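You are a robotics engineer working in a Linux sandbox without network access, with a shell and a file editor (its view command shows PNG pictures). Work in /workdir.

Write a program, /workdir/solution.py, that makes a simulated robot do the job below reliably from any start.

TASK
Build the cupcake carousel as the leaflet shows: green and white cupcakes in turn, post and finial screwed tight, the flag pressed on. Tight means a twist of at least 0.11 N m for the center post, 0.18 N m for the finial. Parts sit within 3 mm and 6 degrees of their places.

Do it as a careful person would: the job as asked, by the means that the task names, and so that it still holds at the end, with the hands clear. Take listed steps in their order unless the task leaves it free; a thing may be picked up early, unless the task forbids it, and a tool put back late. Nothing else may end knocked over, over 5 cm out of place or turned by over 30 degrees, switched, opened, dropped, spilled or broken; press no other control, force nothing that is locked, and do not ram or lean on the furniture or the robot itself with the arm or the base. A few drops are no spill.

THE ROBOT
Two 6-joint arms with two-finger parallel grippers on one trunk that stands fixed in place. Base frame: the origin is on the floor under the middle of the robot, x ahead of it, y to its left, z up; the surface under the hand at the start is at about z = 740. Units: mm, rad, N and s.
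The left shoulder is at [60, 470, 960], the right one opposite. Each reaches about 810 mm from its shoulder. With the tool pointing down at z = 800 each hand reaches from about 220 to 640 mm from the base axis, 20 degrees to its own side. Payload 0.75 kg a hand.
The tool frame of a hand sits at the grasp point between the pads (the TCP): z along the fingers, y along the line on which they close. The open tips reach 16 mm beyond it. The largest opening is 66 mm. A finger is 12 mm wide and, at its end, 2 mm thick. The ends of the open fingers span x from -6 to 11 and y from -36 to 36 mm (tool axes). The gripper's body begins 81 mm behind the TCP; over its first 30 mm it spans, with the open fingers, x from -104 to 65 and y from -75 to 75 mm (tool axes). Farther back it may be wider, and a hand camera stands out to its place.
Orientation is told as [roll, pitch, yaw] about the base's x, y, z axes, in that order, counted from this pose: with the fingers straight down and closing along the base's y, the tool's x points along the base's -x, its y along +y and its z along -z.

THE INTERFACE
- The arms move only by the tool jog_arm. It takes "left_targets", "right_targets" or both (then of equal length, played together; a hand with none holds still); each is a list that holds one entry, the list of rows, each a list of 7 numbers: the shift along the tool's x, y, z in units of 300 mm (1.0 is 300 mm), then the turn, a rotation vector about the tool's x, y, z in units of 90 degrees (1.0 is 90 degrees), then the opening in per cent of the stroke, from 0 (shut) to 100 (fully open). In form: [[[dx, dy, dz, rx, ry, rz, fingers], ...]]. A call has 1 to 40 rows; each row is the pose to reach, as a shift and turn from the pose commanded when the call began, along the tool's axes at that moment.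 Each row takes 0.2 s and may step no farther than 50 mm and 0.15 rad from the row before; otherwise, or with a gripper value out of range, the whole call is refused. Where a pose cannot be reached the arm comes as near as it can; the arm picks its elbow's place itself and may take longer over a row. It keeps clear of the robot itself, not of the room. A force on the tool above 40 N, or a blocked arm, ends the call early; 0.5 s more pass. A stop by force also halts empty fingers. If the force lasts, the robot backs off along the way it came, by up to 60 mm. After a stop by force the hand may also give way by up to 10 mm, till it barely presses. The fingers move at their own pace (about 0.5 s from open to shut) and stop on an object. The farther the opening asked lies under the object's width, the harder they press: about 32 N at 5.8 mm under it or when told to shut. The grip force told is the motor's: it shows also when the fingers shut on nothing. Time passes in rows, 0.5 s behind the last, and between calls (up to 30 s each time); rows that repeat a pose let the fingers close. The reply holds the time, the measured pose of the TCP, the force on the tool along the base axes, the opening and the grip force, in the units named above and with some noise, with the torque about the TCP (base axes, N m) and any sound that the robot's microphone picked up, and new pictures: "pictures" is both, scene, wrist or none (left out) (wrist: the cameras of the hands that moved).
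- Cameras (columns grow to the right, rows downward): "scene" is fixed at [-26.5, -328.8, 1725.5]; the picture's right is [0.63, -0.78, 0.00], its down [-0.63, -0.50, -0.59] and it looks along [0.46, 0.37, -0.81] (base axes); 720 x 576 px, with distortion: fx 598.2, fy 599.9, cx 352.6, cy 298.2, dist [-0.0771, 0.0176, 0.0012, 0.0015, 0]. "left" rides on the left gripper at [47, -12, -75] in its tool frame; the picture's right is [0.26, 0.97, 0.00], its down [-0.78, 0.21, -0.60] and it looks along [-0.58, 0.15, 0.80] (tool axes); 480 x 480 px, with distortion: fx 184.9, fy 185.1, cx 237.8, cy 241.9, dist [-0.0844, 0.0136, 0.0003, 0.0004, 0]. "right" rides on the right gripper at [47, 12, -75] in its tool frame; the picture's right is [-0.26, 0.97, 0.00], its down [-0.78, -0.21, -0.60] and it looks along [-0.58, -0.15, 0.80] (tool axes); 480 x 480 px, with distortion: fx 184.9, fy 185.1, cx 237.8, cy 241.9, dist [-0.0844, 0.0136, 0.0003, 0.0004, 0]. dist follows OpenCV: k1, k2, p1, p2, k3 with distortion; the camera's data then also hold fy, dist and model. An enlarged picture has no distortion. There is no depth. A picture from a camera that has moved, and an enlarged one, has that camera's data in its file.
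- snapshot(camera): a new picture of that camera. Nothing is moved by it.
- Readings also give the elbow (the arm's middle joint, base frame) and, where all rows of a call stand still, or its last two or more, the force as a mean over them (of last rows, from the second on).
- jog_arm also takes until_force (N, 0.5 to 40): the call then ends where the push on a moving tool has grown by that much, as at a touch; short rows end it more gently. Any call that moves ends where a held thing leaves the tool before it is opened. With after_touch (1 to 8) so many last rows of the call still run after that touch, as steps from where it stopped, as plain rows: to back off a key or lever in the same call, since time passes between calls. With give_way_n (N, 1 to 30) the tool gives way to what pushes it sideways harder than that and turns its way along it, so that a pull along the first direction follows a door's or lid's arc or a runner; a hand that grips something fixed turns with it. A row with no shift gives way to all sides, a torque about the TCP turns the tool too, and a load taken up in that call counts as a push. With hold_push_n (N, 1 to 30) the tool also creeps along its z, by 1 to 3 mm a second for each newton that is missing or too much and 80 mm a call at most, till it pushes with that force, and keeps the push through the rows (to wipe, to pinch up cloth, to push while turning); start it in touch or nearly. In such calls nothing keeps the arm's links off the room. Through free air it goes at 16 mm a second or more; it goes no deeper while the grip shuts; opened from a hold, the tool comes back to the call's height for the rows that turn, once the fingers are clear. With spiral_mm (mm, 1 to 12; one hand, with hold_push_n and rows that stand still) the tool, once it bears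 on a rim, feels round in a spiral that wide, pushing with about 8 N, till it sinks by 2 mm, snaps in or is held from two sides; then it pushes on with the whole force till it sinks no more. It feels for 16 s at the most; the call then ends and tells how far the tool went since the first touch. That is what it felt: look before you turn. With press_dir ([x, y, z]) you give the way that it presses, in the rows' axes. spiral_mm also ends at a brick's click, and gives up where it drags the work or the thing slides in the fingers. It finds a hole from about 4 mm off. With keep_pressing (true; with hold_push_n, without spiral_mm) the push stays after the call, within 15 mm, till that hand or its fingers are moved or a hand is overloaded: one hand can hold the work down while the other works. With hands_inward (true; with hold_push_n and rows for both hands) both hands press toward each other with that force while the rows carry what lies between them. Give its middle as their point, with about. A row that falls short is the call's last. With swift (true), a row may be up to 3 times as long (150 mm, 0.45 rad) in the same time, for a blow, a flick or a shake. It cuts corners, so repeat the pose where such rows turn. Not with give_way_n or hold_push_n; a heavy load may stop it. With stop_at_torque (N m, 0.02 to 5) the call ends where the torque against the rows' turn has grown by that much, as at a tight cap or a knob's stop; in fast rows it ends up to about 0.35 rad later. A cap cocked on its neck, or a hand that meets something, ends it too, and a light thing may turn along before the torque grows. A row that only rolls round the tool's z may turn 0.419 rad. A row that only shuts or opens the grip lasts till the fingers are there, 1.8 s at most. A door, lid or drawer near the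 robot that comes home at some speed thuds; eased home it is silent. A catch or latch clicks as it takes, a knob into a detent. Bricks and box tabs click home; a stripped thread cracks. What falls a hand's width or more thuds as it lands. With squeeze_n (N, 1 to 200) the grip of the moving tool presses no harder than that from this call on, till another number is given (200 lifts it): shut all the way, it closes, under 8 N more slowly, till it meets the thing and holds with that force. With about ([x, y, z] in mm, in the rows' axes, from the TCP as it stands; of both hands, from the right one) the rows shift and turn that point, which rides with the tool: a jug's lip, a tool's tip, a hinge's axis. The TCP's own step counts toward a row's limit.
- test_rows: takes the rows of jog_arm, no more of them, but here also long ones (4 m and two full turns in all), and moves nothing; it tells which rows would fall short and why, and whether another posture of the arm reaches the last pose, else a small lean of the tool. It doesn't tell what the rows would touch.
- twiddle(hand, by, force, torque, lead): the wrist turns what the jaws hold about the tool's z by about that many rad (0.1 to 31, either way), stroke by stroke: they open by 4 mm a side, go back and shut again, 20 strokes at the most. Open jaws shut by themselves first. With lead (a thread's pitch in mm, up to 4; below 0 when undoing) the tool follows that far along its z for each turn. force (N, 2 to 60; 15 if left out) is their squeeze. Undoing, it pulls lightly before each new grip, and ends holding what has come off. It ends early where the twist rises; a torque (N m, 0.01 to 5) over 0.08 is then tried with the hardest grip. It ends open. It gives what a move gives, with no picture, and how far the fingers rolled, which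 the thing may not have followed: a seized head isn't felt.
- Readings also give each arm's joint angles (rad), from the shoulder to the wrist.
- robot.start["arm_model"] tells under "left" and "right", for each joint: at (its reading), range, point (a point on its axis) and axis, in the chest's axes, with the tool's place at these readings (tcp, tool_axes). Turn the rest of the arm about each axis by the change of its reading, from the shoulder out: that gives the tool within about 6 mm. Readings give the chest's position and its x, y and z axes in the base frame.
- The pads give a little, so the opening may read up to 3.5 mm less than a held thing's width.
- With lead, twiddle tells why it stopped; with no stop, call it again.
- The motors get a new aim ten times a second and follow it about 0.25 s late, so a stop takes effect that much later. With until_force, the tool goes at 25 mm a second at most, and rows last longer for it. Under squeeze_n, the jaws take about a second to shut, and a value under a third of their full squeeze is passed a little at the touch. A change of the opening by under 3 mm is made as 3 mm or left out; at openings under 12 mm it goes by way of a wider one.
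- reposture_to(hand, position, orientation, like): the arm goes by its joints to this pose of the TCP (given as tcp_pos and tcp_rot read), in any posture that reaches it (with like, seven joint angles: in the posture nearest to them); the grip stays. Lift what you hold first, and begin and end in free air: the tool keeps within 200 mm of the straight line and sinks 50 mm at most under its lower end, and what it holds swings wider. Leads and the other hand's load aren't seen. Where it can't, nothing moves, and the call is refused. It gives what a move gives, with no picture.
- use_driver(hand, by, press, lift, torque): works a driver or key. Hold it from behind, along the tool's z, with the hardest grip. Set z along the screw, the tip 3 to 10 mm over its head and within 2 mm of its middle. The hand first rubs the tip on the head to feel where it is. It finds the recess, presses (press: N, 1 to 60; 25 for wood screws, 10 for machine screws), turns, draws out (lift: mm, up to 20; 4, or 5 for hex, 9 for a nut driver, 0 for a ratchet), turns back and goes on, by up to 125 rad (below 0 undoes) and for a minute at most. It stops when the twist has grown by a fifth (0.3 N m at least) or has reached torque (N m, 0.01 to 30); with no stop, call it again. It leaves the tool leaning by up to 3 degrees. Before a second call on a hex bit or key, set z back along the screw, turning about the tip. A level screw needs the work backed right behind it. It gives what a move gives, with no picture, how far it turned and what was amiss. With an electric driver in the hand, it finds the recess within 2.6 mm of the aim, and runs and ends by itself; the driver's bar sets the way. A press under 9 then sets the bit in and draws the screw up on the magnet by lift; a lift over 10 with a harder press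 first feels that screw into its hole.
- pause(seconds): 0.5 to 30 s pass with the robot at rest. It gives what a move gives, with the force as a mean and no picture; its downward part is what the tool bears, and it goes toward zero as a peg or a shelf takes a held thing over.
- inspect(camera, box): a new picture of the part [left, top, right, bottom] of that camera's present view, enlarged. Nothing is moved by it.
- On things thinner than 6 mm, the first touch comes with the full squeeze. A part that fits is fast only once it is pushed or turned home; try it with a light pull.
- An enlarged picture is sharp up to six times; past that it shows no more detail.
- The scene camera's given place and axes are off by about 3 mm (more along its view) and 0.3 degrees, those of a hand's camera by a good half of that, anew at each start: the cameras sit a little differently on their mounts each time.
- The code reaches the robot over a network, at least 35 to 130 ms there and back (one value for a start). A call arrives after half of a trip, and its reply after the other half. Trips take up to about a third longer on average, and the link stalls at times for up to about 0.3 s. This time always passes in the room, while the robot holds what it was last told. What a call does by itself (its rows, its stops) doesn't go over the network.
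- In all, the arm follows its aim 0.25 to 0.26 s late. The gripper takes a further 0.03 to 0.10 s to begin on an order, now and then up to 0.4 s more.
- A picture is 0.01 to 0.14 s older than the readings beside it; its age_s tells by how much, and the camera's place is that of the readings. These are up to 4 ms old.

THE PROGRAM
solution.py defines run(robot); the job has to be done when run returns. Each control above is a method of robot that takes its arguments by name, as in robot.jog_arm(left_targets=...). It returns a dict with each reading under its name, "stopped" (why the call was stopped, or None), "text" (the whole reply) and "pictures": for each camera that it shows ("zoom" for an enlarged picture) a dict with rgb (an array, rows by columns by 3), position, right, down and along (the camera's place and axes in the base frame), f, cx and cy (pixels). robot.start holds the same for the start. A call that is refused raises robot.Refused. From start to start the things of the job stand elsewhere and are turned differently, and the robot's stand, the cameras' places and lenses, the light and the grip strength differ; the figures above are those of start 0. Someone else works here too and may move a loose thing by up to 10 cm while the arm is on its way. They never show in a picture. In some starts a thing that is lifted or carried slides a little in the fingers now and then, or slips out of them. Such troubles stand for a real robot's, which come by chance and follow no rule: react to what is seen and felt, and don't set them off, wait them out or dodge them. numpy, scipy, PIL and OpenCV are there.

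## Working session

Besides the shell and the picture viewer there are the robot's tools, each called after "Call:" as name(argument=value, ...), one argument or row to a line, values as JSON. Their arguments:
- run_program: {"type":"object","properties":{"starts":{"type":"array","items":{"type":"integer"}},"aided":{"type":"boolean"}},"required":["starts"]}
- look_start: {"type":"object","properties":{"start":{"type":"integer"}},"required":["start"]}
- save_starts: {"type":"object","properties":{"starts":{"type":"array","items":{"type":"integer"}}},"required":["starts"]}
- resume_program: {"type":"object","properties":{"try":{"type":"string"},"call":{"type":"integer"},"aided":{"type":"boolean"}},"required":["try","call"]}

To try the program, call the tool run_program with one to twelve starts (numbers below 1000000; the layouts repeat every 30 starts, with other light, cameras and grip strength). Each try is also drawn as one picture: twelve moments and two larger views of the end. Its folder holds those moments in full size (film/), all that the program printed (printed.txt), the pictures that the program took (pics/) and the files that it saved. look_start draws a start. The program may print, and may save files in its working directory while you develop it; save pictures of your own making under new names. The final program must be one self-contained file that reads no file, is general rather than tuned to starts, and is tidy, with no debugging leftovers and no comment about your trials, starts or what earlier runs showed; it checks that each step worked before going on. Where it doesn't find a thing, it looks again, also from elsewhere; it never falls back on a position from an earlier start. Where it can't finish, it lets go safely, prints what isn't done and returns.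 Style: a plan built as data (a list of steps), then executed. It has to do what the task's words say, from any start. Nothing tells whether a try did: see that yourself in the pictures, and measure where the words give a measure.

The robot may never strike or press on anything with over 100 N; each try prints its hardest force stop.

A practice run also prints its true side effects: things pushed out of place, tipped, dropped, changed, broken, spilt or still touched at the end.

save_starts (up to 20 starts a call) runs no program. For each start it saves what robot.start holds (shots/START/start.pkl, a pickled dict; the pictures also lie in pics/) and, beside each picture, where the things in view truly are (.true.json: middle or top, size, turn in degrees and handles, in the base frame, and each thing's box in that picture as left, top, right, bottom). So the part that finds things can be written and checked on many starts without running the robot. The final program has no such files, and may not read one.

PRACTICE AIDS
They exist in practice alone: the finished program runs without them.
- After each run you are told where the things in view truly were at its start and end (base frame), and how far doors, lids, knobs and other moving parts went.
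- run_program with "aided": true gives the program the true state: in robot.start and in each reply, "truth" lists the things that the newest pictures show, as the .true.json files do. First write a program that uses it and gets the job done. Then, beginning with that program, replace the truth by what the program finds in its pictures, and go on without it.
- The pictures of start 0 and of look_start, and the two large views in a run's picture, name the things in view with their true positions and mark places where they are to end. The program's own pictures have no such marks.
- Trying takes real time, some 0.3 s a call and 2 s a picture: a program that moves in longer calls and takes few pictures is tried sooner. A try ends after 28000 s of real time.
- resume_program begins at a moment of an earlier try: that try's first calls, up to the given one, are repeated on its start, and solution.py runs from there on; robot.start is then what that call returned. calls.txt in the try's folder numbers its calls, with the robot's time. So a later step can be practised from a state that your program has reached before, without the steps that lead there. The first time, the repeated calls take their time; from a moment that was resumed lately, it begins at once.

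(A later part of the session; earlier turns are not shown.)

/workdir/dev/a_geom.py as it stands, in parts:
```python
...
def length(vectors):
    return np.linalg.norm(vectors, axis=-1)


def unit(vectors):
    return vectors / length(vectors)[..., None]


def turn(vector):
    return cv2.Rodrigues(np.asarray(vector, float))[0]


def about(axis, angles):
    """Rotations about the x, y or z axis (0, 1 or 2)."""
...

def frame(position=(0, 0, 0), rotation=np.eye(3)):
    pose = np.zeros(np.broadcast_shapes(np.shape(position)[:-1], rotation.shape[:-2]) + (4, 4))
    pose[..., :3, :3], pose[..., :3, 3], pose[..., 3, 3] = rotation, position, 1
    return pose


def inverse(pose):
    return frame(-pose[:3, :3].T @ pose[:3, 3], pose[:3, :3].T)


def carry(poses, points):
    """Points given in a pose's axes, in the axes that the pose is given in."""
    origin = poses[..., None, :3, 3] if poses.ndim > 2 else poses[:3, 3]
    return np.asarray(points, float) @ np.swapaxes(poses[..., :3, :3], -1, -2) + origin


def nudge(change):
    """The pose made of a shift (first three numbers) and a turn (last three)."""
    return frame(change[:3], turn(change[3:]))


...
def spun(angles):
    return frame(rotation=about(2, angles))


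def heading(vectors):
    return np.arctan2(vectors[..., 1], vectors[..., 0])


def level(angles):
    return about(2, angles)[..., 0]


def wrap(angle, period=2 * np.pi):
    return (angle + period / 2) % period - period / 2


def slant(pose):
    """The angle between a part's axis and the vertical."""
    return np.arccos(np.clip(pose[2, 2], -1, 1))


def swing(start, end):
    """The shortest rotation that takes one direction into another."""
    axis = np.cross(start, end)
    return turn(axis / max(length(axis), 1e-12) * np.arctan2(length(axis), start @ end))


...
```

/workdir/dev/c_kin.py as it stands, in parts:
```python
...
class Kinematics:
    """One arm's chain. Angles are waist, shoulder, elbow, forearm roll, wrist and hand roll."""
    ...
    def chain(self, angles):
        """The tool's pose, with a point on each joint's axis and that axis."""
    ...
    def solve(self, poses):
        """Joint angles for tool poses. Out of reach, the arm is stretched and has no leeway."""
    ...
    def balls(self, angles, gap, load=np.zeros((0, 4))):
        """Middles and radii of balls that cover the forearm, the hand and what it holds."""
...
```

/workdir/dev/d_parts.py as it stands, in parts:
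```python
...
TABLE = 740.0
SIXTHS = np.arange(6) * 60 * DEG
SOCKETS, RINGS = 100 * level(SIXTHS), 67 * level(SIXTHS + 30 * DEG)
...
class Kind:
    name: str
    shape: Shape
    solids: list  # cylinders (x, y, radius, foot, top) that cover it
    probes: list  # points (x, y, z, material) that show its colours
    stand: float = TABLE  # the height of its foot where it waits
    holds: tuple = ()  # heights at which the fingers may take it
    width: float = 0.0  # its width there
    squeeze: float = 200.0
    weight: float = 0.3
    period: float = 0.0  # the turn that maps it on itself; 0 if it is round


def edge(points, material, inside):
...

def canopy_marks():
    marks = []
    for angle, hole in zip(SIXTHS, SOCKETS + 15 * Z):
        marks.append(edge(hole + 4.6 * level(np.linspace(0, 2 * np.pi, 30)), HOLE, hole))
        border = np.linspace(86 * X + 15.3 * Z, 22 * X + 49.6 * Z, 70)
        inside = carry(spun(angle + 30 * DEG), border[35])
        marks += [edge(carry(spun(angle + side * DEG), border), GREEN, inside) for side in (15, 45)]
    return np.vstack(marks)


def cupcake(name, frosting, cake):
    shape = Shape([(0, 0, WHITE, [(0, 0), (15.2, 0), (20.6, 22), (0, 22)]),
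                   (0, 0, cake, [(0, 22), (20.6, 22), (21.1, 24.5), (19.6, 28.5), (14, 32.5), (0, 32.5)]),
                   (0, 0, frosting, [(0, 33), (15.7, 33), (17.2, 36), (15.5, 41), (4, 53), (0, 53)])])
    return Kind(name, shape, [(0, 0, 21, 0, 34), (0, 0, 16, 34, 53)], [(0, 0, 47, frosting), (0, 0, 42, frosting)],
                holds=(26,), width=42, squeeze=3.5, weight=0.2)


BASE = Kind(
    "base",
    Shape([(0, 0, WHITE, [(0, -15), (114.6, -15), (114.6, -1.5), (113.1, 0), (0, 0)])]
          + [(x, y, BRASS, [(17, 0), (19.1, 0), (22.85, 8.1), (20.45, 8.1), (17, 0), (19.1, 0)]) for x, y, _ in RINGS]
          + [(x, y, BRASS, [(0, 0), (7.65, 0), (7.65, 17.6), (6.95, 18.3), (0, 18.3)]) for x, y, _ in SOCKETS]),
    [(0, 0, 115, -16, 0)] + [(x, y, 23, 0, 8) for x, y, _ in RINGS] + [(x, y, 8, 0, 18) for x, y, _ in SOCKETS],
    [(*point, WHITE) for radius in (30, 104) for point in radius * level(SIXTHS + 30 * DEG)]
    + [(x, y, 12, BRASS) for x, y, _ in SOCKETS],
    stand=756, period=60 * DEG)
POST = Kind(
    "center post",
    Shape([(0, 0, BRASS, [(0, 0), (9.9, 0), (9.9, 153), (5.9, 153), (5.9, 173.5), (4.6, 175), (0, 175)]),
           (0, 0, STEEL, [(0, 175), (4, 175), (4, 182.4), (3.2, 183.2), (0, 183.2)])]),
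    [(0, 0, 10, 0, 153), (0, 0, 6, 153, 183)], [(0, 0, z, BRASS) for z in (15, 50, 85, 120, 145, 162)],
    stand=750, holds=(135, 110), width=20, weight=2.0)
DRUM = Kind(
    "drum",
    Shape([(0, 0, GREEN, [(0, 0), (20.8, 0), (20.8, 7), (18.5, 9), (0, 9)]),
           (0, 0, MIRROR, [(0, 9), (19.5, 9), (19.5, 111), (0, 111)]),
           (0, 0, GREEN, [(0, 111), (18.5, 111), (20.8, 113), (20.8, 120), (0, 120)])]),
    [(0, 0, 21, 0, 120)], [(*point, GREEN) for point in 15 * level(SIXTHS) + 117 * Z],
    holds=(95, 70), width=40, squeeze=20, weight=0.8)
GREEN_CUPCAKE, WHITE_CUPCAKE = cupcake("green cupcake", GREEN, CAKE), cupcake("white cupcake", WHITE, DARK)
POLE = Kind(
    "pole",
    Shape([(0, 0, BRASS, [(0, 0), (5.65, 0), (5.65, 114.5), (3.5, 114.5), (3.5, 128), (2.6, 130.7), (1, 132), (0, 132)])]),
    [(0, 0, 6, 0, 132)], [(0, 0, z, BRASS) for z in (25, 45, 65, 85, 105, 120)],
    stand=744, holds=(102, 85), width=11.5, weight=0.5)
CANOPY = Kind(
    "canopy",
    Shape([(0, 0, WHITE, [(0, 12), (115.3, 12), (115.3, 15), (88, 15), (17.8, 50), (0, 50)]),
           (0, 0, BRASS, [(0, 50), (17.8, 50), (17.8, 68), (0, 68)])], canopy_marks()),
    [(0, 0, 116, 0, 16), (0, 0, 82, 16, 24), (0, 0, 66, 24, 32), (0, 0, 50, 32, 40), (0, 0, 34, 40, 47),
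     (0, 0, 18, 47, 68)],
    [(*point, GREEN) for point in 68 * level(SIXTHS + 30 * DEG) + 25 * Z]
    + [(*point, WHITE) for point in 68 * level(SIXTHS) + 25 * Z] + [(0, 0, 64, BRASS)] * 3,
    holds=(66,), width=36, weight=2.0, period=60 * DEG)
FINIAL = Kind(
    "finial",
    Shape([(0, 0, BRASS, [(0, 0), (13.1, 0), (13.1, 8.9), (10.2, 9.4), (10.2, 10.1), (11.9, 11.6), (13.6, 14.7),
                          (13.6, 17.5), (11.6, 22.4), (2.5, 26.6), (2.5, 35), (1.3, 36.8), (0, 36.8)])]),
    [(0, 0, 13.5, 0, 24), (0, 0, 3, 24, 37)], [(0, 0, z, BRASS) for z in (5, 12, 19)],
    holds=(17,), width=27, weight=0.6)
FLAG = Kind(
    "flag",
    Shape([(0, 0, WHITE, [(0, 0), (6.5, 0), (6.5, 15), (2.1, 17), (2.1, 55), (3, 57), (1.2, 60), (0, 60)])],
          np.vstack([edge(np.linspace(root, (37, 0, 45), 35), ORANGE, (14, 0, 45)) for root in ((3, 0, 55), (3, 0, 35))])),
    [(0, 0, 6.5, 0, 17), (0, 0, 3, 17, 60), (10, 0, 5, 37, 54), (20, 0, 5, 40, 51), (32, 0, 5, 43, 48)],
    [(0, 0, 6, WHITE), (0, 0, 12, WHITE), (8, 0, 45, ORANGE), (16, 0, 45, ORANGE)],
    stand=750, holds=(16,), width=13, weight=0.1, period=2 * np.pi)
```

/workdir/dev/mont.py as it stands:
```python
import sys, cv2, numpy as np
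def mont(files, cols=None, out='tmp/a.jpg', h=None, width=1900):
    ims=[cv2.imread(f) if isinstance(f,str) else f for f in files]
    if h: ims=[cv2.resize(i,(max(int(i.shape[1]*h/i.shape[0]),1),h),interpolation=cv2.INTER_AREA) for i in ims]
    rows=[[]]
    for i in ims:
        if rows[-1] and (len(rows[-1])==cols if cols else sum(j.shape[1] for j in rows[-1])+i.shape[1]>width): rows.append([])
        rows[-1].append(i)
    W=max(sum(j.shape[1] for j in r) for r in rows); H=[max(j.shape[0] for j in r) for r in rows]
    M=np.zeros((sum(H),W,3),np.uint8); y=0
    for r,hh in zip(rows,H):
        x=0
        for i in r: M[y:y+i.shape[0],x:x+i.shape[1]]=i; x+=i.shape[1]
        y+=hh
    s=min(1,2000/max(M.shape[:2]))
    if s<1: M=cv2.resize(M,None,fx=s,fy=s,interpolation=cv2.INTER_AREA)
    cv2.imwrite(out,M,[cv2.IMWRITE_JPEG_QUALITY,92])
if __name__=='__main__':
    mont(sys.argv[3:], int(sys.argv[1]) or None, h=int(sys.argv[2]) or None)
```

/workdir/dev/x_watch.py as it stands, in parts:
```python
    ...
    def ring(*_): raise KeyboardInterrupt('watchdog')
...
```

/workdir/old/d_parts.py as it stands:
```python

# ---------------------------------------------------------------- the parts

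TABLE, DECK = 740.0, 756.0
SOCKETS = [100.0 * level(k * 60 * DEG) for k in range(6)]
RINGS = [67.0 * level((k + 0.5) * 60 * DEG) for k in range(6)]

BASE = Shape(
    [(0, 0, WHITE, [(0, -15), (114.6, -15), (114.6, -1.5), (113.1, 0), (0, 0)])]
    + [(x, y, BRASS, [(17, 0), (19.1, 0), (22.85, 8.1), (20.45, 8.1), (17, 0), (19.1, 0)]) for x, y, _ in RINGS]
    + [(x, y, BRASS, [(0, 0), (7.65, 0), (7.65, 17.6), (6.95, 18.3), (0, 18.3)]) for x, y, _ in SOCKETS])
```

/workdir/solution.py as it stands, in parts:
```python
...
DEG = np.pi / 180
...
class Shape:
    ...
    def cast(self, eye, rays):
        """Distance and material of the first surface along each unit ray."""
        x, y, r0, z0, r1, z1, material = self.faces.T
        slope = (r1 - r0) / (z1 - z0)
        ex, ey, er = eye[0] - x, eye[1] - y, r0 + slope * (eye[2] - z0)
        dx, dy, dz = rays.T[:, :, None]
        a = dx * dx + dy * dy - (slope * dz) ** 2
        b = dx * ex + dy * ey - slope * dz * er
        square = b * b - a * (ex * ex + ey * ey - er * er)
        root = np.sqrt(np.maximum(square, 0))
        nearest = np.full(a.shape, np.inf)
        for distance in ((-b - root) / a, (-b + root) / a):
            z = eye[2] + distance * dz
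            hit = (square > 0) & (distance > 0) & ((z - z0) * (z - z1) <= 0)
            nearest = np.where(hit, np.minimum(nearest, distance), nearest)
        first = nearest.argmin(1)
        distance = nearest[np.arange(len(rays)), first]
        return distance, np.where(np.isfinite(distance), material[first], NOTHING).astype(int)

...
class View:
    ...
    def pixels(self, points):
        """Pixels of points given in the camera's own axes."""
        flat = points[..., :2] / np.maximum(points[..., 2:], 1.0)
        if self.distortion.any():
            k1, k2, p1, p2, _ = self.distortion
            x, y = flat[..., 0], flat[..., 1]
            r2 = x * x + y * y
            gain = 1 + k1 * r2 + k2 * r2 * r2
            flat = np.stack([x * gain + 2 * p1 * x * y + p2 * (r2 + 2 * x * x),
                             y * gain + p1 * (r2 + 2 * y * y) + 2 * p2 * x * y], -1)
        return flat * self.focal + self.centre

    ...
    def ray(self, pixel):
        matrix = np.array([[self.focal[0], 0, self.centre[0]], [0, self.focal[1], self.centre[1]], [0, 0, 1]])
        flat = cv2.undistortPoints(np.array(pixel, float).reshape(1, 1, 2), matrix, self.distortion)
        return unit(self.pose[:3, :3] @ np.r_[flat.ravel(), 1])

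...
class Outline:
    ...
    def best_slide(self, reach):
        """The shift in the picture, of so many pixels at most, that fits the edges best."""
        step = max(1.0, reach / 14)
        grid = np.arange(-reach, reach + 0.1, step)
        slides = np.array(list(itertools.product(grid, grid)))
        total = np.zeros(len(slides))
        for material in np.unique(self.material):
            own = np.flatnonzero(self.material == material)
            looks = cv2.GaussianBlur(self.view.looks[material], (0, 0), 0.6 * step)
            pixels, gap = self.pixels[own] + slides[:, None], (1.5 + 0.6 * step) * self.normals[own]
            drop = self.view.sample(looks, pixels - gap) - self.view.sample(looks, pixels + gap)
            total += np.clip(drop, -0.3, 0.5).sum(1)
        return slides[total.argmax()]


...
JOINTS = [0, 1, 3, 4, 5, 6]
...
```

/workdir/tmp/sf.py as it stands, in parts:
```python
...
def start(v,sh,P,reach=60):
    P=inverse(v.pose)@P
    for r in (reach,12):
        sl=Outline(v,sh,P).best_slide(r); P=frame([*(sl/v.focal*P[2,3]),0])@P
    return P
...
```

```bash
cd /workdir && cat > dev/b_vision.py <<'E'


# ---------------------------------------------------------------- pictures and outlines

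BRASS, WHITE, GREEN, STEEL, HOLE, CAKE, DARK, ORANGE, WOOD, MIRROR, NOTHING = range(11)


class Shape:
    """Turned pieces (x, y, material, [(radius, height), ...]) and marks drawn on them, true to so many mm."""

    def __init__(self, pieces, marks=np.zeros((0, 10)), roughness=0.25):
        faces, rims = [], []
        for x, y, material, profile in pieces:
            profile = np.array(profile, float)
            steps = np.diff(profile, axis=0)
            normals = unit(np.c_[steps[:, 1], -steps[:, 0]])
            for (r0, z0), (r1, z1) in zip(profile, profile[1:]):
                faces.append((x, y, r0, z0, r1, z1 + 0.01 * (z1 == z0), material))
            for k in range(1, len(profile) - 1):
                rims.append((x, y, *profile[k], *normals[k - 1], *normals[k], material))
        self.faces, self.rims, self.marks, self.roughness = np.array(faces), np.array(rims), marks, roughness
        self.middle = Z * (self.faces[:, 3].min() + self.faces[:, 3].max()) / 2
        self.radius = np.hypot(self.faces[:, 2].max(), np.ptp(self.faces[:, 3]) / 2)

    def cast(self, eye, rays):
        """Distance and material of the first surface along each unit ray."""
        x, y, r0, z0, r1, z1, material = self.faces.T
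        slope = (r1 - r0) / (z1 - z0)
        ex, ey, er = eye[0] - x, eye[1] - y, r0 + slope * (eye[2] - z0)
        dx, dy, dz = rays.T[:, :, None]
        a = dx * dx + dy * dy - (slope * dz) ** 2
        b = dx * ex + dy * ey - slope * dz * er
        square = b * b - a * (ex * ex + ey * ey - er * er)
        root = np.sqrt(np.maximum(square, 0))
        nearest = np.full(a.shape, np.inf)
        for distance in ((-b - root) / a, (-b + root) / a):
            z = eye[2] + distance * dz
            hit = (square > 0) & (distance > 0) & ((z - z0) * (z - z1) <= 0)
            nearest = np.where(hit, np.minimum(nearest, distance), nearest)
        distance = nearest.min(1)
        return distance, np.where(np.isfinite(distance), material[nearest.argmin(1)], NOTHING)

    def outline(self, eye, spacing):
        """Rows of point, tangent, outward direction and material along the silhouette, so many rad apart."""
        def spread(table, spans, middles, least):
            counts = np.clip(np.round(spans / (spacing * length(middles - eye))), least, 150).astype(int)
            owner = np.repeat(np.arange(len(table)), counts)
            return table[owner].T, (np.arange(len(owner)) - (np.cumsum(counts) - counts)[owner] + 0.5) / counts[owner]

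        walls = self.faces[self.faces[:, 5] > self.faces[:, 3]]
        (x, y, r0, z0, r1, z1, material), share = spread(walls, length(walls[:, 4:6] - walls[:, 2:4]),
                                                         walls[:, [0, 1, 3]], 0)
        axis = np.c_[x, y, z0]
        cosine = (r0 + (eye[2] - z0) * (r1 - r0) / (z1 - z0)) / length((eye - axis)[:, :2])
        rows = [self.marks[::max(1, int(spacing * length(eye)))]]
        for side in (-1, 1):
            out = level(heading(eye - axis) + side * np.arccos(np.clip(cosine, -1, 1)))
            up = out * (r1 - r0)[:, None] + np.outer(z1 - z0, Z)
            normal = out * (z1 - z0)[:, None] - np.outer(r1 - r0, Z)
            rows.append(np.c_[axis + out * r0[:, None] + up * share[:, None], unit(up), unit(normal),
                              material][np.abs(cosine) < 1])
        (x, y, r, z, out0, up0, out1, up1, material), share = spread(self.rims, 2 * np.pi * self.rims[:, 2],
                                                                     self.rims[:, [0, 1, 3]], 8)
        out = level(2 * np.pi * share)
        points = np.c_[x, y, z] + out * r[:, None]
        below, above = out * out0[:, None] + np.outer(up0, Z), out * out1[:, None] + np.outer(up1, Z)
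        seen = ((eye - points) * below).sum(1) * ((eye - points) * above).sum(1) < 0
        rows = np.vstack(rows + [np.c_[points, np.cross(Z, out), unit(below + above), material][seen]])
        return rows[rows[:, 9] != MIRROR]


def ramp(values, low, high):
    return np.clip((values - low) / (high - low), 0, 1)


class View:
    """A picture, its camera model, and maps of how much each pixel looks like a material."""

    def __init__(self, picture, tint, correction=lambda: np.eye(4)):
        axes = np.c_[picture["right"], picture["down"], picture["along"]]
        self.told, self.correction = frame(picture["position"], Rotation.from_matrix(axes).as_matrix()), correction
        self.focal = np.array([picture["f"], picture.get("fy", picture["f"])])
        self.centre = np.array([picture["cx"], picture["cy"]])
        self.distortion = np.array(picture.get("dist", np.zeros(5)), float)
        self.size = np.array(picture["rgb"].shape[1::-1])
        self.rgb = cv2.GaussianBlur(picture["rgb"].astype(np.float32), (0, 0), 0.8) / np.float32(tint)
        self.open = np.ones(self.rgb.shape[:2], np.uint8)
        self.maps = {}

    @property
    def pose(self):
        return self.correction() @ self.told

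    def map(self, material, absolute=False):
        """A map that falls across a material's edge or, if absolute, one that is 1 on the material and else 0."""
        if (material, absolute) not in self.maps:
            red, green, blue = cv2.split(np.log(self.rgb + 4))
            warm, leafy, yellow = red - blue, green - red, green - blue
            falling = {
                BRASS: lambda: np.minimum(warm, 1.8) + 0.5 * np.minimum(leafy + 0.3, 0),
                WHITE: lambda: 0.7 * blue - 0.6 * np.abs(warm) - 0.6 * np.abs(leafy),
                GREEN: lambda: 1.2 * np.clip(leafy, -0.1, 0.9),
                STEEL: lambda: -np.abs(warm),
                HOLE: lambda: -0.7 * green,
                CAKE: lambda: 0.6 * green + yellow,
                DARK: lambda: -0.7 * green,
                ORANGE: lambda: 0.5 * warm - leafy,
            }
            showing = {
                BRASS: lambda: ramp(yellow, 0.45, 0.75) * ramp(leafy, 0.15, 0) * ramp(leafy, -0.9, -0.65),
                WHITE: lambda: ramp(np.abs(warm) + np.abs(leafy), 0.45, 0.25) * ramp(green, 4.4, 4.8),
                GREEN: lambda: ramp(leafy, 0.2, 0.5),
                ORANGE: lambda: ramp(leafy, -0.45, -0.7) * ramp(warm, 0.9, 1.3),
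                WOOD: lambda: ramp(warm, 0.2, 0.35) * ramp(leafy, -0.05, -0.15) * ramp(yellow, 0.7, 0.5),
            }
            self.maps[material, absolute] = (showing if absolute else falling)[material]()
        return self.maps[material, absolute]

    def pixels(self, points):
        """Pixels of points given in the camera's own axes."""
        flat = np.clip(points[..., :2] / np.maximum(points[..., 2:], 1.0), -9, 9)
        if self.distortion.any():
            k1, k2, p1, p2, _ = self.distortion
            x, y = flat[..., 0], flat[..., 1]
            r2 = x * x + y * y
            gain = 1 + k1 * r2 + k2 * r2 * r2
            flat = np.stack([x * gain + 2 * p1 * x * y + p2 * (r2 + 2 * x * x),
                             y * gain + p1 * (r2 + 2 * y * y) + 2 * p2 * x * y], -1)
        return flat * self.focal + self.centre

    def project(self, points):
        return self.pixels(carry(inverse(self.pose), points))

    def mask(self, middles, radii):
        """Leaves out the pixels in which these balls show."""
        local = carry(inverse(self.pose), middles)
        ahead = local[:, 2] > radii + 12
        for middle, radius in zip(local[ahead], radii[ahead]):
            rim = level(np.arange(12) * 30 * DEG) @ swing(Z, unit(middle)).T
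            cv2.fillConvexPoly(self.open, np.int32(self.pixels(middle + radius * rim)), 0)

    def sees(self, pixels):
        column, row = np.clip(pixels, 0, self.size - 1).astype(int).T
        return ((pixels >= 4) & (pixels <= self.size - 5)).all(-1) & (self.open[row, column].T > 0)

    @staticmethod
    def sample(image, pixels):
        count = pixels.size // 2
        grid = np.resize(np.float32(pixels), (count // 1000 + 1, 1000, 2))
        values = cv2.remap(image, grid, None, cv2.INTER_LINEAR, borderMode=cv2.BORDER_REPLICATE)
        return values.reshape(-1, *image.shape[2:])[:count].reshape(pixels.shape[:-1] + image.shape[2:])


class Outline:
    """The edges that a shape should show in a view, and where the picture has them."""

    def __init__(self, view, shape, pose, others=()):
        self.view = view
        eye = inverse(pose)[:3, 3]
        rows = shape.outline(eye, (6 if shape.radius > 100 else 4) / view.focal[0])
        points = carry(pose, rows[:, :3])
        rows = rows[(points[:, 2] > 8) & view.sees(view.pixels(points))]
        rays = rows[:, :3] - eye
        across = unit(np.cross(rays, rows[:, 3:6]))
        across *= np.sign((across * rows[:, 6:9]).sum(1))[:, None]
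        scale, keep = view.focal[0] / length(rays), np.ones(len(rows), bool)
        for gap in (1.0, 3.5):
            beside = unit(rays + across * (gap / scale)[:, None]) @ pose[:3, :3].T
            for other, other_pose in [(shape, pose), *others]:
                middle = carry(other_pose, other.middle)
                near = np.flatnonzero(keep & (length(np.cross(beside, middle)) < other.radius))
                if len(near):
                    back = inverse(other_pose)
                    depth, material = other.cast(back[:3, 3], beside[near] @ back[:3, :3].T)
                    keep[near] = (material != rows[near, 9]) & (depth > length(rays[near]) - 3 * gap / scale[near] - 1.5)
        self.points, self.material, self.scale = rows[keep, :3], rows[keep, 9].astype(int), scale[keep]
        self.pixels = view.pixels(carry(pose, self.points))
        motion = np.stack([view.pixels(carry(pose, self.points + 0.01 * axis)) - self.pixels for axis in (X, Y, Z)], 1)
        self.normals = unit(np.einsum("na,nab->nb", rows[keep, 3:6], motion))[:, ::-1] * [1, -1]
        self.normals *= np.sign(np.einsum("na,nab,nb->n", across[keep], motion, self.normals))[:, None]
        gradient = np.einsum("nab,nb->na", motion, self.normals) / 0.01
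        self.jacobian = np.c_[gradient, np.cross(self.points, gradient)]
        self.noise = np.hypot(0.7, shape.roughness * self.scale)
        self.misses = self.weight = np.zeros(len(self.points))
        self.reach = 3

    def search(self, millimetres):
        """Looks for each edge that near to where it should be."""
        if not len(self.points):
            return
        view = self.view
        self.reach = reach = int(np.clip(millimetres * np.median(self.scale), 3, 40))
        offsets = np.arange(-reach - 4, reach + 5.0)
        lines = self.pixels[:, None] + offsets[:, None] * self.normals[:, None]
        strips = np.array([lines + side * self.normals[:, None, ::-1] * [1, -1] for side in (-1.5, 0, 1.5)])
        looks = np.zeros(strips.shape[1:3])
        for material in np.unique(self.material):
            own = self.material == material
            looks[own] = view.sample(view.map(material), strips[:, own]).mean(0)
        drop = (looks[:, 2:-6] + looks[:, 3:-5] - looks[:, 5:-3] - looks[:, 6:-2]) / 2
        best = (np.minimum(drop, 0.4 + 0.3 * drop) * np.exp(-0.5 * (offsets[4:-4] / (reach + 1.0)) ** 2)).argmax(1)
        rows = np.arange(len(best))
        near = view.sample(view.rgb, strips[:, rows[:, None], best[:, None] + np.arange(1, 8)]).mean(0)
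        outer, contrast = near[:, -1], near[:, 0] - near[:, -1]
        share = ((near - outer[:, None]) * contrast[:, None]).sum(2) / ((contrast ** 2).sum(1)[:, None] + 1)
        self.misses = -offsets[best + 4] - np.clip(np.clip(share, 0, 1).sum(1) - 3.5, -1.5, 1.5)
        on_robot = (outer.max(1) < 62) & (outer.max(1) + 6 < 1.3 * (outer.min(1) + 6))
        self.weight = ramp(drop[rows, best], 0.08, 0.28) * ~on_robot

    def matched(self):
        return float((self.weight * (np.abs(self.misses) < 2 * self.noise)).sum())

    def best_slide(self, reach):
        """The shift in the picture, of so many pixels at most, that fits the edges best."""
        step = max(1.0, reach / 14)
        grid = np.arange(-reach, reach + 0.1, step)
        slides = np.array(list(itertools.product(grid, grid)))
        total = -1e-3 * length(slides)
        for material in np.unique(self.material):
            own = np.flatnonzero(self.material == material)
            looks = cv2.GaussianBlur(self.view.map(material), (0, 0), 0.6 * step)
            pixels, gap = self.pixels[own] + slides[:, None], (1.5 + 0.6 * step) * self.normals[own]
            drop = self.view.sample(looks, pixels - gap) - self.view.sample(looks, pixels + gap)
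            total += np.clip(drop, -0.3, 0.5).sum(1)
        return slides[total.argmax()]


def fit(views, parts, unknowns, reaches, others=()):
    """Lays the parts' outlines on the views' edges by changing the unknowns in place.

    An unknown is a vector that the poses depend on, with its likely size. The outlines are searched within each
    reach (mm) in turn. Returns them, by view and part.
    """
    sizes = np.concatenate([size for _, size in unknowns]).astype(float)
    free = np.flatnonzero(sizes)
    values = np.concatenate([vector for vector, _ in unknowns])

    def poses_at(values, things):
        for (vector, _), piece in zip(unknowns, np.split(values, np.cumsum([len(v) for v, _ in unknowns]))):
            vector[:] = piece
        return np.array([inverse(view.pose) for view in views])[:, None] @ np.array([thing.pose for thing in things])

    def effect(index):
        step = back @ poses_at(values + 1e-3 * sizes * (np.arange(len(sizes)) == index), parts)
        return 1e3 * step[..., [0, 1, 2, 2, 0, 1], [3, 3, 3, 1, 2, 0]]

    back = np.linalg.inv(poses_at(values, parts))
    effects = np.stack([effect(index) for index in free], -1)
    things = list(parts) + [other for other in others if other not in parts]
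    for reach in reaches:
        outlines = np.empty((len(views), len(parts)), object)
        for row, poses in enumerate(poses_at(values, things)):
            placed = [(thing.kind.shape, pose) for thing, pose in zip(things, poses)]
            for column in range(len(parts)):
                outline = outlines[row, column] = Outline(views[row], *placed[column],
                                                          placed[:column] + placed[column + 1:])
                outline.search(reach)
        for strictness in (1, 2, 4):
            curvature, slope, jacobians = np.eye(len(free)), values[free] / sizes[free], []
            for outline, effect_on in zip(outlines.flat, effects.reshape(-1, 6, len(free))):
                tolerance = np.maximum(outline.reach / strictness, 1.2 * outline.noise)
                weight = outline.weight / (1 + (outline.misses / tolerance) ** 2) ** 2
                weight /= np.maximum(outline.noise, outline.reach / 4) ** 2 * (1 + outline.weight.sum() / 40)
                jacobians.append(outline.jacobian @ effect_on)
                curvature += (jacobians[-1].T * weight) @ jacobians[-1]
                slope += (jacobians[-1].T * weight) @ outline.misses
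            step = -np.linalg.solve(curvature, slope)
            values[free] += step * sizes[free]
            for outline, jacobian in zip(outlines.flat, jacobians):
                outline.misses = outline.misses + jacobian @ step
    poses_at(values, parts)
    return outlines


def agreement(outlines):
    """The share of the outlines' points that lie on edges of the pictures."""
    return sum(outline.matched() for outline in outlines) / (sum(len(outline.points) for outline in outlines) + 6)
E
python3 - <<'E'
s=open('/workdir/dev/d_parts.py').read()
s=s.replace("""(15.5, 41), (4, 53), (0, 53)])])
    return Kind(name, shape, [(0, 0, 21, 0, 34), (0, 0, 16, 34, 53)], [(0, 0, 47, frosting), (0, 0, 42, frosting)],
                holds=(26,), width=42, squeeze=3.5, weight=0.2)""","""(15.5, 41), (4, 53), (0, 53)])],
                  roughness=0.7)
    probes = ring(7, 44, frosting) + ring(33, 0, WOOD)[::2]
    return Kind(name, shape, [(0, 0, 21, 0, 34), (0, 0, 16, 34, 53)], probes, holds=(26,), width=42, squeeze=3.5,
                weight=0.2, lying=(19, 103 * DEG))""")
s=s.replace("""def canopy_marks():""","""def ring(radius, height, material, offset=0.0):
    return [(x, y, height, material) for x, y, _ in radius * level(SIXTHS + offset)]


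def canopy_marks():""")
s=s.replace("""    [(*point, WHITE) for radius in (30, 104) for point in radius * level(SIXTHS + 30 * DEG)]
    + [(x, y, 12, BRASS) for x, y, _ in SOCKETS],""","""    ring(30, 0, WHITE) + ring(104, 0, WHITE, 30 * DEG) + ring(100, 12, BRASS) + ring(87, 5, BRASS, 30 * DEG),""")
s=s.replace("[(*point, GREEN) for point in 15 * level(SIXTHS) + 117 * Z]","ring(16, 119, GREEN) + ring(19, 4, GREEN)[::2]")
s=s.replace("""    [(*point, GREEN) for point in 68 * level(SIXTHS + 30 * DEG) + 25 * Z]
    + [(*point, WHITE) for point in 68 * level(SIXTHS) + 25 * Z] + [(0, 0, 64, BRASS)] * 3,""","""    [(0, 0, 62, BRASS)] * 2 + ring(68, 25, GREEN, 30 * DEG) + ring(68, 25, WHITE) + ring(105, 15, WHITE, 30 * DEG),""")
s=s.replace("""    period: float = 0.0  # the turn that maps it on itself; 0 if it is round
""","""    period: float = 0.0  # the turn that maps it on itself; 0 if it is round
    lying: tuple = ()  # the height of its middle and the slant of its axis when it lies on its side
""")
s=s.replace("width=20, weight=2.0)","width=20, weight=2.0, lying=(10, 90 * DEG))").replace("squeeze=20, weight=0.8)","squeeze=20, weight=0.8, lying=(21, 90 * DEG))")
s=s.replace("width=11.5, weight=0.5)","width=11.5, weight=0.5, lying=(6, 90 * DEG))").replace("width=27, weight=0.6)","width=27, weight=0.6, lying=(14, 83 * DEG))")
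s=s.replace("weight=0.1, period=2 * np.pi)","weight=0.1, period=2 * np.pi, lying=(5, 94 * DEG))")
s=s.replace("[(0, 0, z, BRASS) for z in (5, 12, 19)],","[(0, 0, 12, BRASS)] + ring(8, 5, BRASS)[::2] + ring(8, 17, BRASS)[1::2],")
s=s.replace("[(0, 0, 6, WHITE), (0, 0, 12, WHITE), (8, 0, 45, ORANGE), (16, 0, 45, ORANGE)]","[(0, 0, 11, WHITE), (8, 0, 45, ORANGE), (0, 0, 6, WHITE), (16, 0, 45, ORANGE)] + ring(16, 0, WOOD)[::2]")
open('/workdir/dev/d_parts.py','w').write(s)
E
cat > dev/e_find.py <<'E'


# ---------------------------------------------------------------- finding parts

class Placed:
    """A pose that rides on a parent's and that a fit may change."""

    def __init__(self, offset=np.eye(4), parent=None):
        self.offset, self.parent, self.change = offset, parent, np.zeros(6)

    @property
    def pose(self):
        local = self.offset @ nudge(self.change)
        return local if self.parent is None else self.parent.pose @ local

    def ride_on(self, parent, pose=None):
        pose = self.pose if pose is None else pose
        self.parent, self.change[:] = parent, 0
        self.offset = pose if parent is None else inverse(parent.pose) @ pose

    def keep_change(self):
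        self.ride_on(self.parent)


class Part(Placed):
    def __init__(self, kind, pose):
        super().__init__(pose)
        self.kind, self.done = kind, False

    def freedom(self, shift, rise=0.0, tilt=0.0, spin=0.15):
        """How far its pose may be off, as an unknown of a fit."""
        if slant(self.pose) > 45 * DEG and self.parent is None:
            return self.change, [rise + 2, shift, shift, spin, tilt + 0.05, spin * (self.kind is FLAG)]
        return self.change, [shift, shift, rise, tilt, tilt, spin * bool(self.kind.period)]

    def gap_to(self, other):
        """The room between it and another part, roughly."""
        own = balls_of(self.kind)
        return distances(carry(self.pose, own[:, :3]), solids_of([other])).min(-1).__sub__(own[:, 3]).min()


def balls_of(kind):
    """Balls (x, y, z, radius) that stand for a part."""
    if kind.width > 30 and kind.period or kind is BASE:
        return np.array([(*point, 13) for radius, count, z in ((104, 30, 10), (70, 12, 24), (30, 6, 40))
                         for point in radius * level(np.arange(count) * 2 * np.pi / count) + z * (kind is CANOPY) * Z])
    return np.array([(x, y, z, radius) for x, y, radius, foot, top in kind.solids
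                     for inset in [min(radius, (top - foot) / 2)]
                     for z in np.linspace(foot + inset, top - inset, int((top - foot) / (radius + 8)) + 1)])


def solids_of(parts):
    """Rows of middle, axis, radius and half length of the cylinders that cover the parts."""
    return np.array([(*carry(pose, (x, y, (foot + top) / 2)), *pose[:3, 2], radius, (top - foot) / 2)
                     for part in parts for pose in [part.pose]
                     for x, y, radius, foot, top in part.kind.solids]).reshape(-1, 8)


def distances(points, solids):
    """From each point to each cylinder; below zero inside it."""
    middles, axes = solids[:, :3], solids[:, 3:6]
    along = points @ axes.T - (middles * axes).sum(1)
    square = (points ** 2).sum(-1)[..., None] - 2 * points @ middles.T + (middles ** 2).sum(1) - along ** 2
    side, end = np.sqrt(np.maximum(square, 0)) - solids[:, 6], np.abs(along) - solids[:, 7]
    return np.hypot(np.maximum(side, 0), np.maximum(end, 0)) + np.minimum(np.maximum(side, end), 0)


def resting_poses(kind, lying):
    """The ways in which a kind may rest on the table's point (0, 0)."""
    if lying:
        height, tilt = kind.lying
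        count = 12 if kind.shape.radius < 40 else 36
        return (spun(np.arange(count) * 2 * np.pi / count) @ frame(Z * (TABLE + height), about(1, tilt))
                @ frame(-kind.shape.middle))
    count = {0: 1, 60 * DEG: 8}.get(kind.period, 18)
    return spun(np.arange(count) * kind.period / count) @ frame(Z * kind.stand)


def likeness(views, kind, rest, places):
    """How well the colours fit a kind at each of these places, from 0 to 1."""
    probes = [probe for probe in kind.probes if probe[3] != WOOD or slant(rest) < 0.1]
    backs = [inverse(view.pose) for view in views]
    total, alive = np.zeros(len(places)), np.arange(len(places))
    for count, (*point, material) in enumerate(probes, 1):
        votes, seen = 0.1, 0.3
        for view, back in zip(views, backs):
            pixels = view.pixels(carry(back, places[alive] + carry(rest, point)))
            sees = view.sees(pixels)
            votes, seen = votes + view.sample(view.map(material, True), pixels) * sees, seen + sees
        total[alive] += votes / seen
        alive = alive[total[alive] > 0.3 * count - 0.06 * (count - 1) ** 1.2 - 0.1]
    return total / len(probes)


def find(views, kind, count, known, lying=False, area=((200, -650), (820, 760))):
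    """The likeliest parts of a kind that the views show, besides the known ones, each with its likelihood."""
    step = 7 if kind.shape.radius > 100 else 4
    (x0, y0), (x1, y1) = area
    places = np.array(np.meshgrid(np.arange(x0, x1, step), np.arange(y0, y1, step), 0.0)).reshape(3, -1).T
    rests = resting_poses(kind, lying)
    scores = np.array([likeness(views, kind, rest, places) for rest in rests])
    best, candidates = scores.max(0), []
    for _ in range(60):
        index = best.argmax()
        if best[index] < 0.25 or len(candidates) >= count + 3 + count // 2:
            break
        ways = np.argsort(-scores[:, index])[:1] if not lying else range(len(rests)) if len(rests) < 20 else \
            scores[:, index].argmax() - np.array([0, len(rests) // 2])
        parts = [Part(kind, frame(places[index]) @ rests[way]) for way in ways]
        if all(parts[0].gap_to(other) > -8 for other in known):
            rated = [(agreement(fit(views, [part], [part.freedom(8)], (8, 4, 2), known)[:, 0]), part) for part in parts]
            match, part = max(rated, key=lambda pair: pair[0])
            candidates.append((match * np.sqrt(best[index]), part))
        best[length(places - places[index]) < max(kind.solids[0][2], 14)] = 0
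    found = []
    for score, part in sorted(candidates, key=lambda pair: -pair[0]):
        if all(part.gap_to(other) > -5 for _, other in found):
            part.keep_change()
            found.append((score, part))
    return found[:count]
E
cat > dev/dbg.py <<'E'
import sys, pickle, glob, json, time
import numpy as np, cv2
np.set_printoptions(precision=2, suppress=True, linewidth=200)
sys.path.insert(0,'/workdir/dev')
from mont import mont
def load(*names):
    import types
    m=types.ModuleType('prog'); sys.modules['prog']=m; g=m.__dict__
    names=names or [f[13:-3] for f in sorted(glob.glob('/workdir/dev/[a-w]_*.py'))]
    for n in names: exec(compile(open(f'/workdir/dev/{n}.py').read(), f'/workdir/dev/{n}.py','exec'), g)
    return {k:v for k,v in g.items() if not k.startswith('__')}
def draw(outlines, scale=1, crop=None):
    v=outlines[0].view
    im=np.clip(v.rgb[...,::-1]*(0.75+0.35*v.open[...,None]),0,255).astype(np.uint8).copy()
    if scale!=1: im=cv2.resize(im,None,fx=scale,fy=scale,interpolation=cv2.INTER_CUBIC)
    for o in outlines:
        for p,n,m,w,s in zip(o.pixels,o.normals,o.misses,o.weight,o.noise):
            q=((p+.5)*scale-.5); cv2.circle(im,tuple(int(x) for x in q*16),12,(0,0,255) if w<0.3 else (255,0,0) if abs(m)<2*s else (0,255,255),-1,cv2.LINE_AA,4)
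    if crop is not None and len(outlines[0].pixels):
        P=outlines[0].pixels; a=np.maximum(P.min(0)-crop,0).astype(int)*scale; b=(P.max(0)+crop).astype(int)*scale
        im=im[a[1]:b[1],a[0]:b[0]]
    return im
E
cat > tmp/det.py <<'E'
import sys; sys.path.insert(0,'dev')
from dbg import *
globals().update(load())
names={POST:'center post',DRUM:'mirror drum',POLE:'twisted pole',CANOPY:'striped canopy',FINIAL:'finial',GREEN_CUPCAKE:'mini cupcake',WHITE_CUPCAKE:'mini cupcake'}
out={}
for s in range(20):
    d=pickle.load(open(f'shots/{s}/start.pkl','rb')); v=View(d['pictures']['scene'],(1.12,1,.9))
    T=json.load(open(f'shots/{s}/pics/000_scene.true.json'))['things']
    for h in ('left','right'): v.mask(*Kinematics(d,h).balls(np.array(d[h+'_joint angles'])[JOINTS],66))
    known=[]; line=''; t0=time.time()
    for kind,n in ((BASE,1),(CANOPY,1),(POST,1),(DRUM,1),(POLE,6),(GREEN_CUPCAKE,3),(WHITE_CUPCAKE,3),(FINIAL,1),(FLAG,1)):
        r=find([v],kind,n,known,lying=kind is FINIAL); known+=[p for _,p in r]
        line+=' '+kind.name[:3]
        for sc,p in r:
            c=carry(p.pose,kind.shape.middle)
            if kind is BASE: line+=' %.0f %.0f %.0f'%(c[0],c[1],wrap(heading(p.pose[:3,0]),60*DEG)/DEG); out[s]=p.pose
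            e=min([np.hypot(*(c[:2]-t['centre'][:2])) for t in T if t['name']==names.get(kind)] or [0])
            line+=' %.0f%s'%(sc*100,'!' if e>15 else '')
    print(s,line,'%.1fs'%(time.time()-t0),flush=True)
pickle.dump(out,open('tmp/decks.pkl','wb'))
E
timeout 500 python3 tmp/det.py
```

```text
0  bas 760 425 -10 8 can 89 cen 20! dru 70 pol 62 61! 61! 61! 61! 60! gre 80 78 77 whi 58 50 25! fin 52 fla 30 1.7s
1  bas 490 3 -30 65 can 88 cen 74 dru 56 pol 70! 69! 68! 68! 68! 66 gre 79 66! 56 whi 62 57 9! fin 44! fla 65 2.0s
2  bas 442 63 -30 55 can 87 cen 73 dru 66 pol 63! 63! 60! 55! 54 50 gre 69 61! 35 whi 54 50 12! fin 46! fla 57 1.8s
3  bas 447 86 -28 50 can 83 cen 48 dru 55 pol 71 69 65 64 61 58 gre 79 76 59 whi 40 39 39 fin 56! fla 51 1.9s
4  bas 491 54 30 65 can 89 cen 57 dru 57 pol 67! 66! 48! 44! 35! 34! gre 78 63 56! whi 66 12! 11! fin 34! fla 62 2.1s
5  bas 491 105 -30 50 can 88 cen 48 dru 66 pol 70 67! 65! 62 60! 57! gre 79 72 66! whi 54 53 9! fin 41! fla 22 1.8s
6  bas 500 50 -29 47 can 85 cen 77 dru 64 pol 68 67 66! 66 66 64! gre 75 69 65 whi 46 26! 14! fin 51! fla 37 1.9s
7  bas 494 154 29 49 can 89 cen 74 dru 67 pol 66! 62 62 60 60 59 gre 77 75 74 whi 55 52 17! fin 42! fla 54 1.8s
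8  bas 492 50 30 67 can 88 cen 73 dru 52 pol 72! 69! 69! 69! 59! 57! gre 80 77 37! whi 23! 20! 12! fin 46! fla 62 1.9s
9  bas 492 103 30 52 can 88 cen 68 dru 64 pol 66! 65! 39! 38 38! 35 gre 76 68! 68 whi 60 58 56 fin 44! fla 58 1.8s
10  bas 515 170 28 46 can 85! cen 27! dru 64 pol 58! 55! 55! 54! 52! 52! gre 77! 77! 76! whi 61! 58! 55! fin 49 fla 46 1.5s
11  bas 807 229 -29 5 can 88 cen 74 dru 63 pol 66! 58! 57 56 56 53 gre 79 78 76 whi 61 55 18! fin 46! fla 60 1.6s
12  bas 494 62 30 65 can 88 cen 76 dru 58 pol 69! 68! 68! 67! 63 61 gre 79 74 62! whi 12! 10! 9! fin 55! fla 57 1.8s
13  bas 452 49 30 49 can 67 cen 65 dru 66 pol 71 67 65 61 61 60! gre 81 76 71 whi 48 45 21! fin 46! fla 58 1.8s
14  bas 497 62 -30 49 can 88 cen 69 dru 68 pol 67! 66! 62! 61! 57 54 gre 76 71 69! whi 57 56 50 fin 51! fla 47 1.8s
15  bas 448 4 30 60 can 89 cen 71 dru 67 pol 70! 69! 68! 61! 41! 35 gre 77 77 76 whi 57 56 54 fin 56! fla 64 1.7s
16  bas 447 100 -30 48 can 16 cen 70 dru 52 pol 63 63 62 62 61! 58 gre 79 79 62! whi 50 47 45 fin 44! fla 26 1.6s
17  bas 454 94 -30 37 can 68 cen 60 dru 54 pol 69 66 66! 65 64! 64! gre 79 77 75 whi 58 49 42 fin 54! fla 51 2.0s
18  bas 550 -52 30 58 can 85 cen 71 dru 60 pol 70 67! 67 66 66 66! gre 80 79 79 whi 52 49 20! fin 56! fla 43 1.9s
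19  bas 642 217 18 9 can 75 cen 21! dru 71 pol 60 59 57 57 51! 50! gre 73 70 40! whi 23! 21! 19! fin 47 fla 20 1.6s
```

```bash
cd /workdir && cat > tmp/kp.py <<'E'
import sys; sys.path.insert(0,'dev')
from dbg import *
globals().update(load())
np.set_printoptions(precision=3)
def grav(k,q):
    T,P,A=k.chain(q)
    mids=[(P[1]+P[2])/2,(P[2]+P[4])/2,carry(T,[-10,0,-120]),T[:3,3]]; first=[2,4,6,6]
    return np.array([np.cross(A,m-P)[:,2]*-9.81e-3*(np.arange(6)<f) for m,f in zip(mids,first)]).T
R={}
for f in ['005_start7','006_start4','006_start11','007_start8','007_start12','007_start6','008_start8','008_start0']:
    try: L=pickle.load(open(f'runs/{f}/log.pkl','rb'))
    except Exception as e: print(f,e); continue
    for h in('left','right'):
        k=Kinematics(L[0]['rep'],h); prev=None
        for e in L[1:]:
            if 'cmd' not in e or h not in e['cmd'] or e['name'] not in('jog_arm','reposture_to'): continue
            l=e['last']; q=np.array(l[h+'_joint angles'])[JOINTS]; qc=k.solve(e['cmd'][h])
            if abs(q-qc).max()>.08 or (prev is not None and np.allclose(prev[1],qc)): prev=(q,qc); continue
            J=k.jacobian(q); J[:3]/=1000
            tau=J.T@np.r_[l[h+'_wrist_force'],l[h+'_ft_torque']]
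            if prev is not None: R.setdefault((f,h),[]).append((q-qc,tau,grav(k,q),q-prev[0],e['tag']))
            prev=(q,qc)
A=[r for v in R.values() for r in v]
E=np.array([r[0] for r in A]); TAU=np.array([r[1] for r in A]); G=np.array([r[2] for r in A]); D=np.array([r[3] for r in A])
print(len(A))
for j in range(6):
    M=np.c_[E[:,j],G[:,j,:3]]; c=np.linalg.lstsq(M,TAU[:,j],rcond=1e-6)[0]
    print(j,'tau=',c,'res',np.std(TAU[:,j]-M@c),np.std(TAU[:,j]))
for key,A in R.items():
    if len(A)<8: continue
    E=np.array([r[0] for r in A]); G=np.array([r[2] for r in A]); D=np.array([r[3] for r in A]); s=''
    for j in range(6):
        ok=np.abs(D[:,j])>0.012
        if ok.sum()<4: continue
        g=G[ok,j,:3]@[.8,.7,.8]
        M=np.c_[g if j in(1,2,3,4) else 0*g,-np.sign(D[ok,j])]; c=np.linalg.lstsq(M,E[ok,j],rcond=None)[0]
        s+=' | %.1f %.1f ±%.1f'%(c[0]*1e3,c[1]*1e3,1e3*np.std(E[ok,j]-M@c))
    print(key,len(A),s)
E
python3 tmp/kp.py
```

```text
005_start7 [Errno 2] No such file or directory: 'runs/005_start7/log.pkl'
300
0 tau= [38.394  0.     0.     0.   ] res 0.37767514533347585 0.42880387650058943
1 tau= [25.415  0.038  0.477 -0.376] res 0.7730637316751969 0.838173769457218
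2 tau= [117.58    0.     -0.748   0.013] res 0.9219851860109207 1.3116602310063394
3 tau= [10.536  0.    -0.    -0.137] res 0.14784882263612467 0.15942227362060266
4 tau= [22.292  0.     0.    -0.07 ] res 0.8713050732967901 0.8803630965933019
5 tau= [ 3.526  0.     0.    -0.258] res 0.04524971083552007 0.05211117047309159
('006_start4', 'left') 69  | 0.0 2.2 ±2.8 | 2.8 12.6 ±4.5 | 2.5 7.8 ±5.6 | 13.3 2.3 ±2.4 | 11.6 0.9 ±3.6 | 0.0 3.3 ±3.9
('006_start4', 'right') 27  | 0.0 3.6 ±2.0 | 3.0 12.5 ±4.1 | 2.5 7.7 ±6.4 | 18.9 2.0 ±1.9 | 16.8 2.2 ±3.4 | 0.0 5.5 ±2.4
('006_start11', 'left') 69  | 0.0 1.9 ±2.1 | 3.0 12.3 ±3.2 | 3.3 8.8 ±6.1 | 17.0 1.6 ±2.8 | 9.0 1.9 ±4.5 | 0.0 4.0 ±3.8
('006_start11', 'right') 27  | 0.0 3.9 ±3.0 | 3.0 12.3 ±5.1 | 2.8 6.9 ±9.7 | 4.1 3.4 ±3.8 | 17.6 2.0 ±6.2 | 0.0 5.0 ±3.8
('007_start8', 'left') 50 
('007_start12', 'left') 15  | 0.0 4.4 ±2.1 | -44.7 4.1 ±2.2 | 15.2 4.8 ±4.6 | 0.0 6.4 ±2.8
('007_start6', 'left') 23  | 0.0 1.3 ±2.0 | 3.1 8.9 ±6.0 | 3.0 0.3 ±4.8 | 32.6 -0.1 ±2.2 | 13.0 0.6 ±4.8 | 0.0 2.5 ±3.2
('008_start8', 'left') 17  | -0.1 15.8 ±15.7 | 5.0 6.5 ±6.0 | 280.7 27.5 ±8.4 | 247.8 23.3 ±10.5 | 0.0 1.9 ±16.6
```

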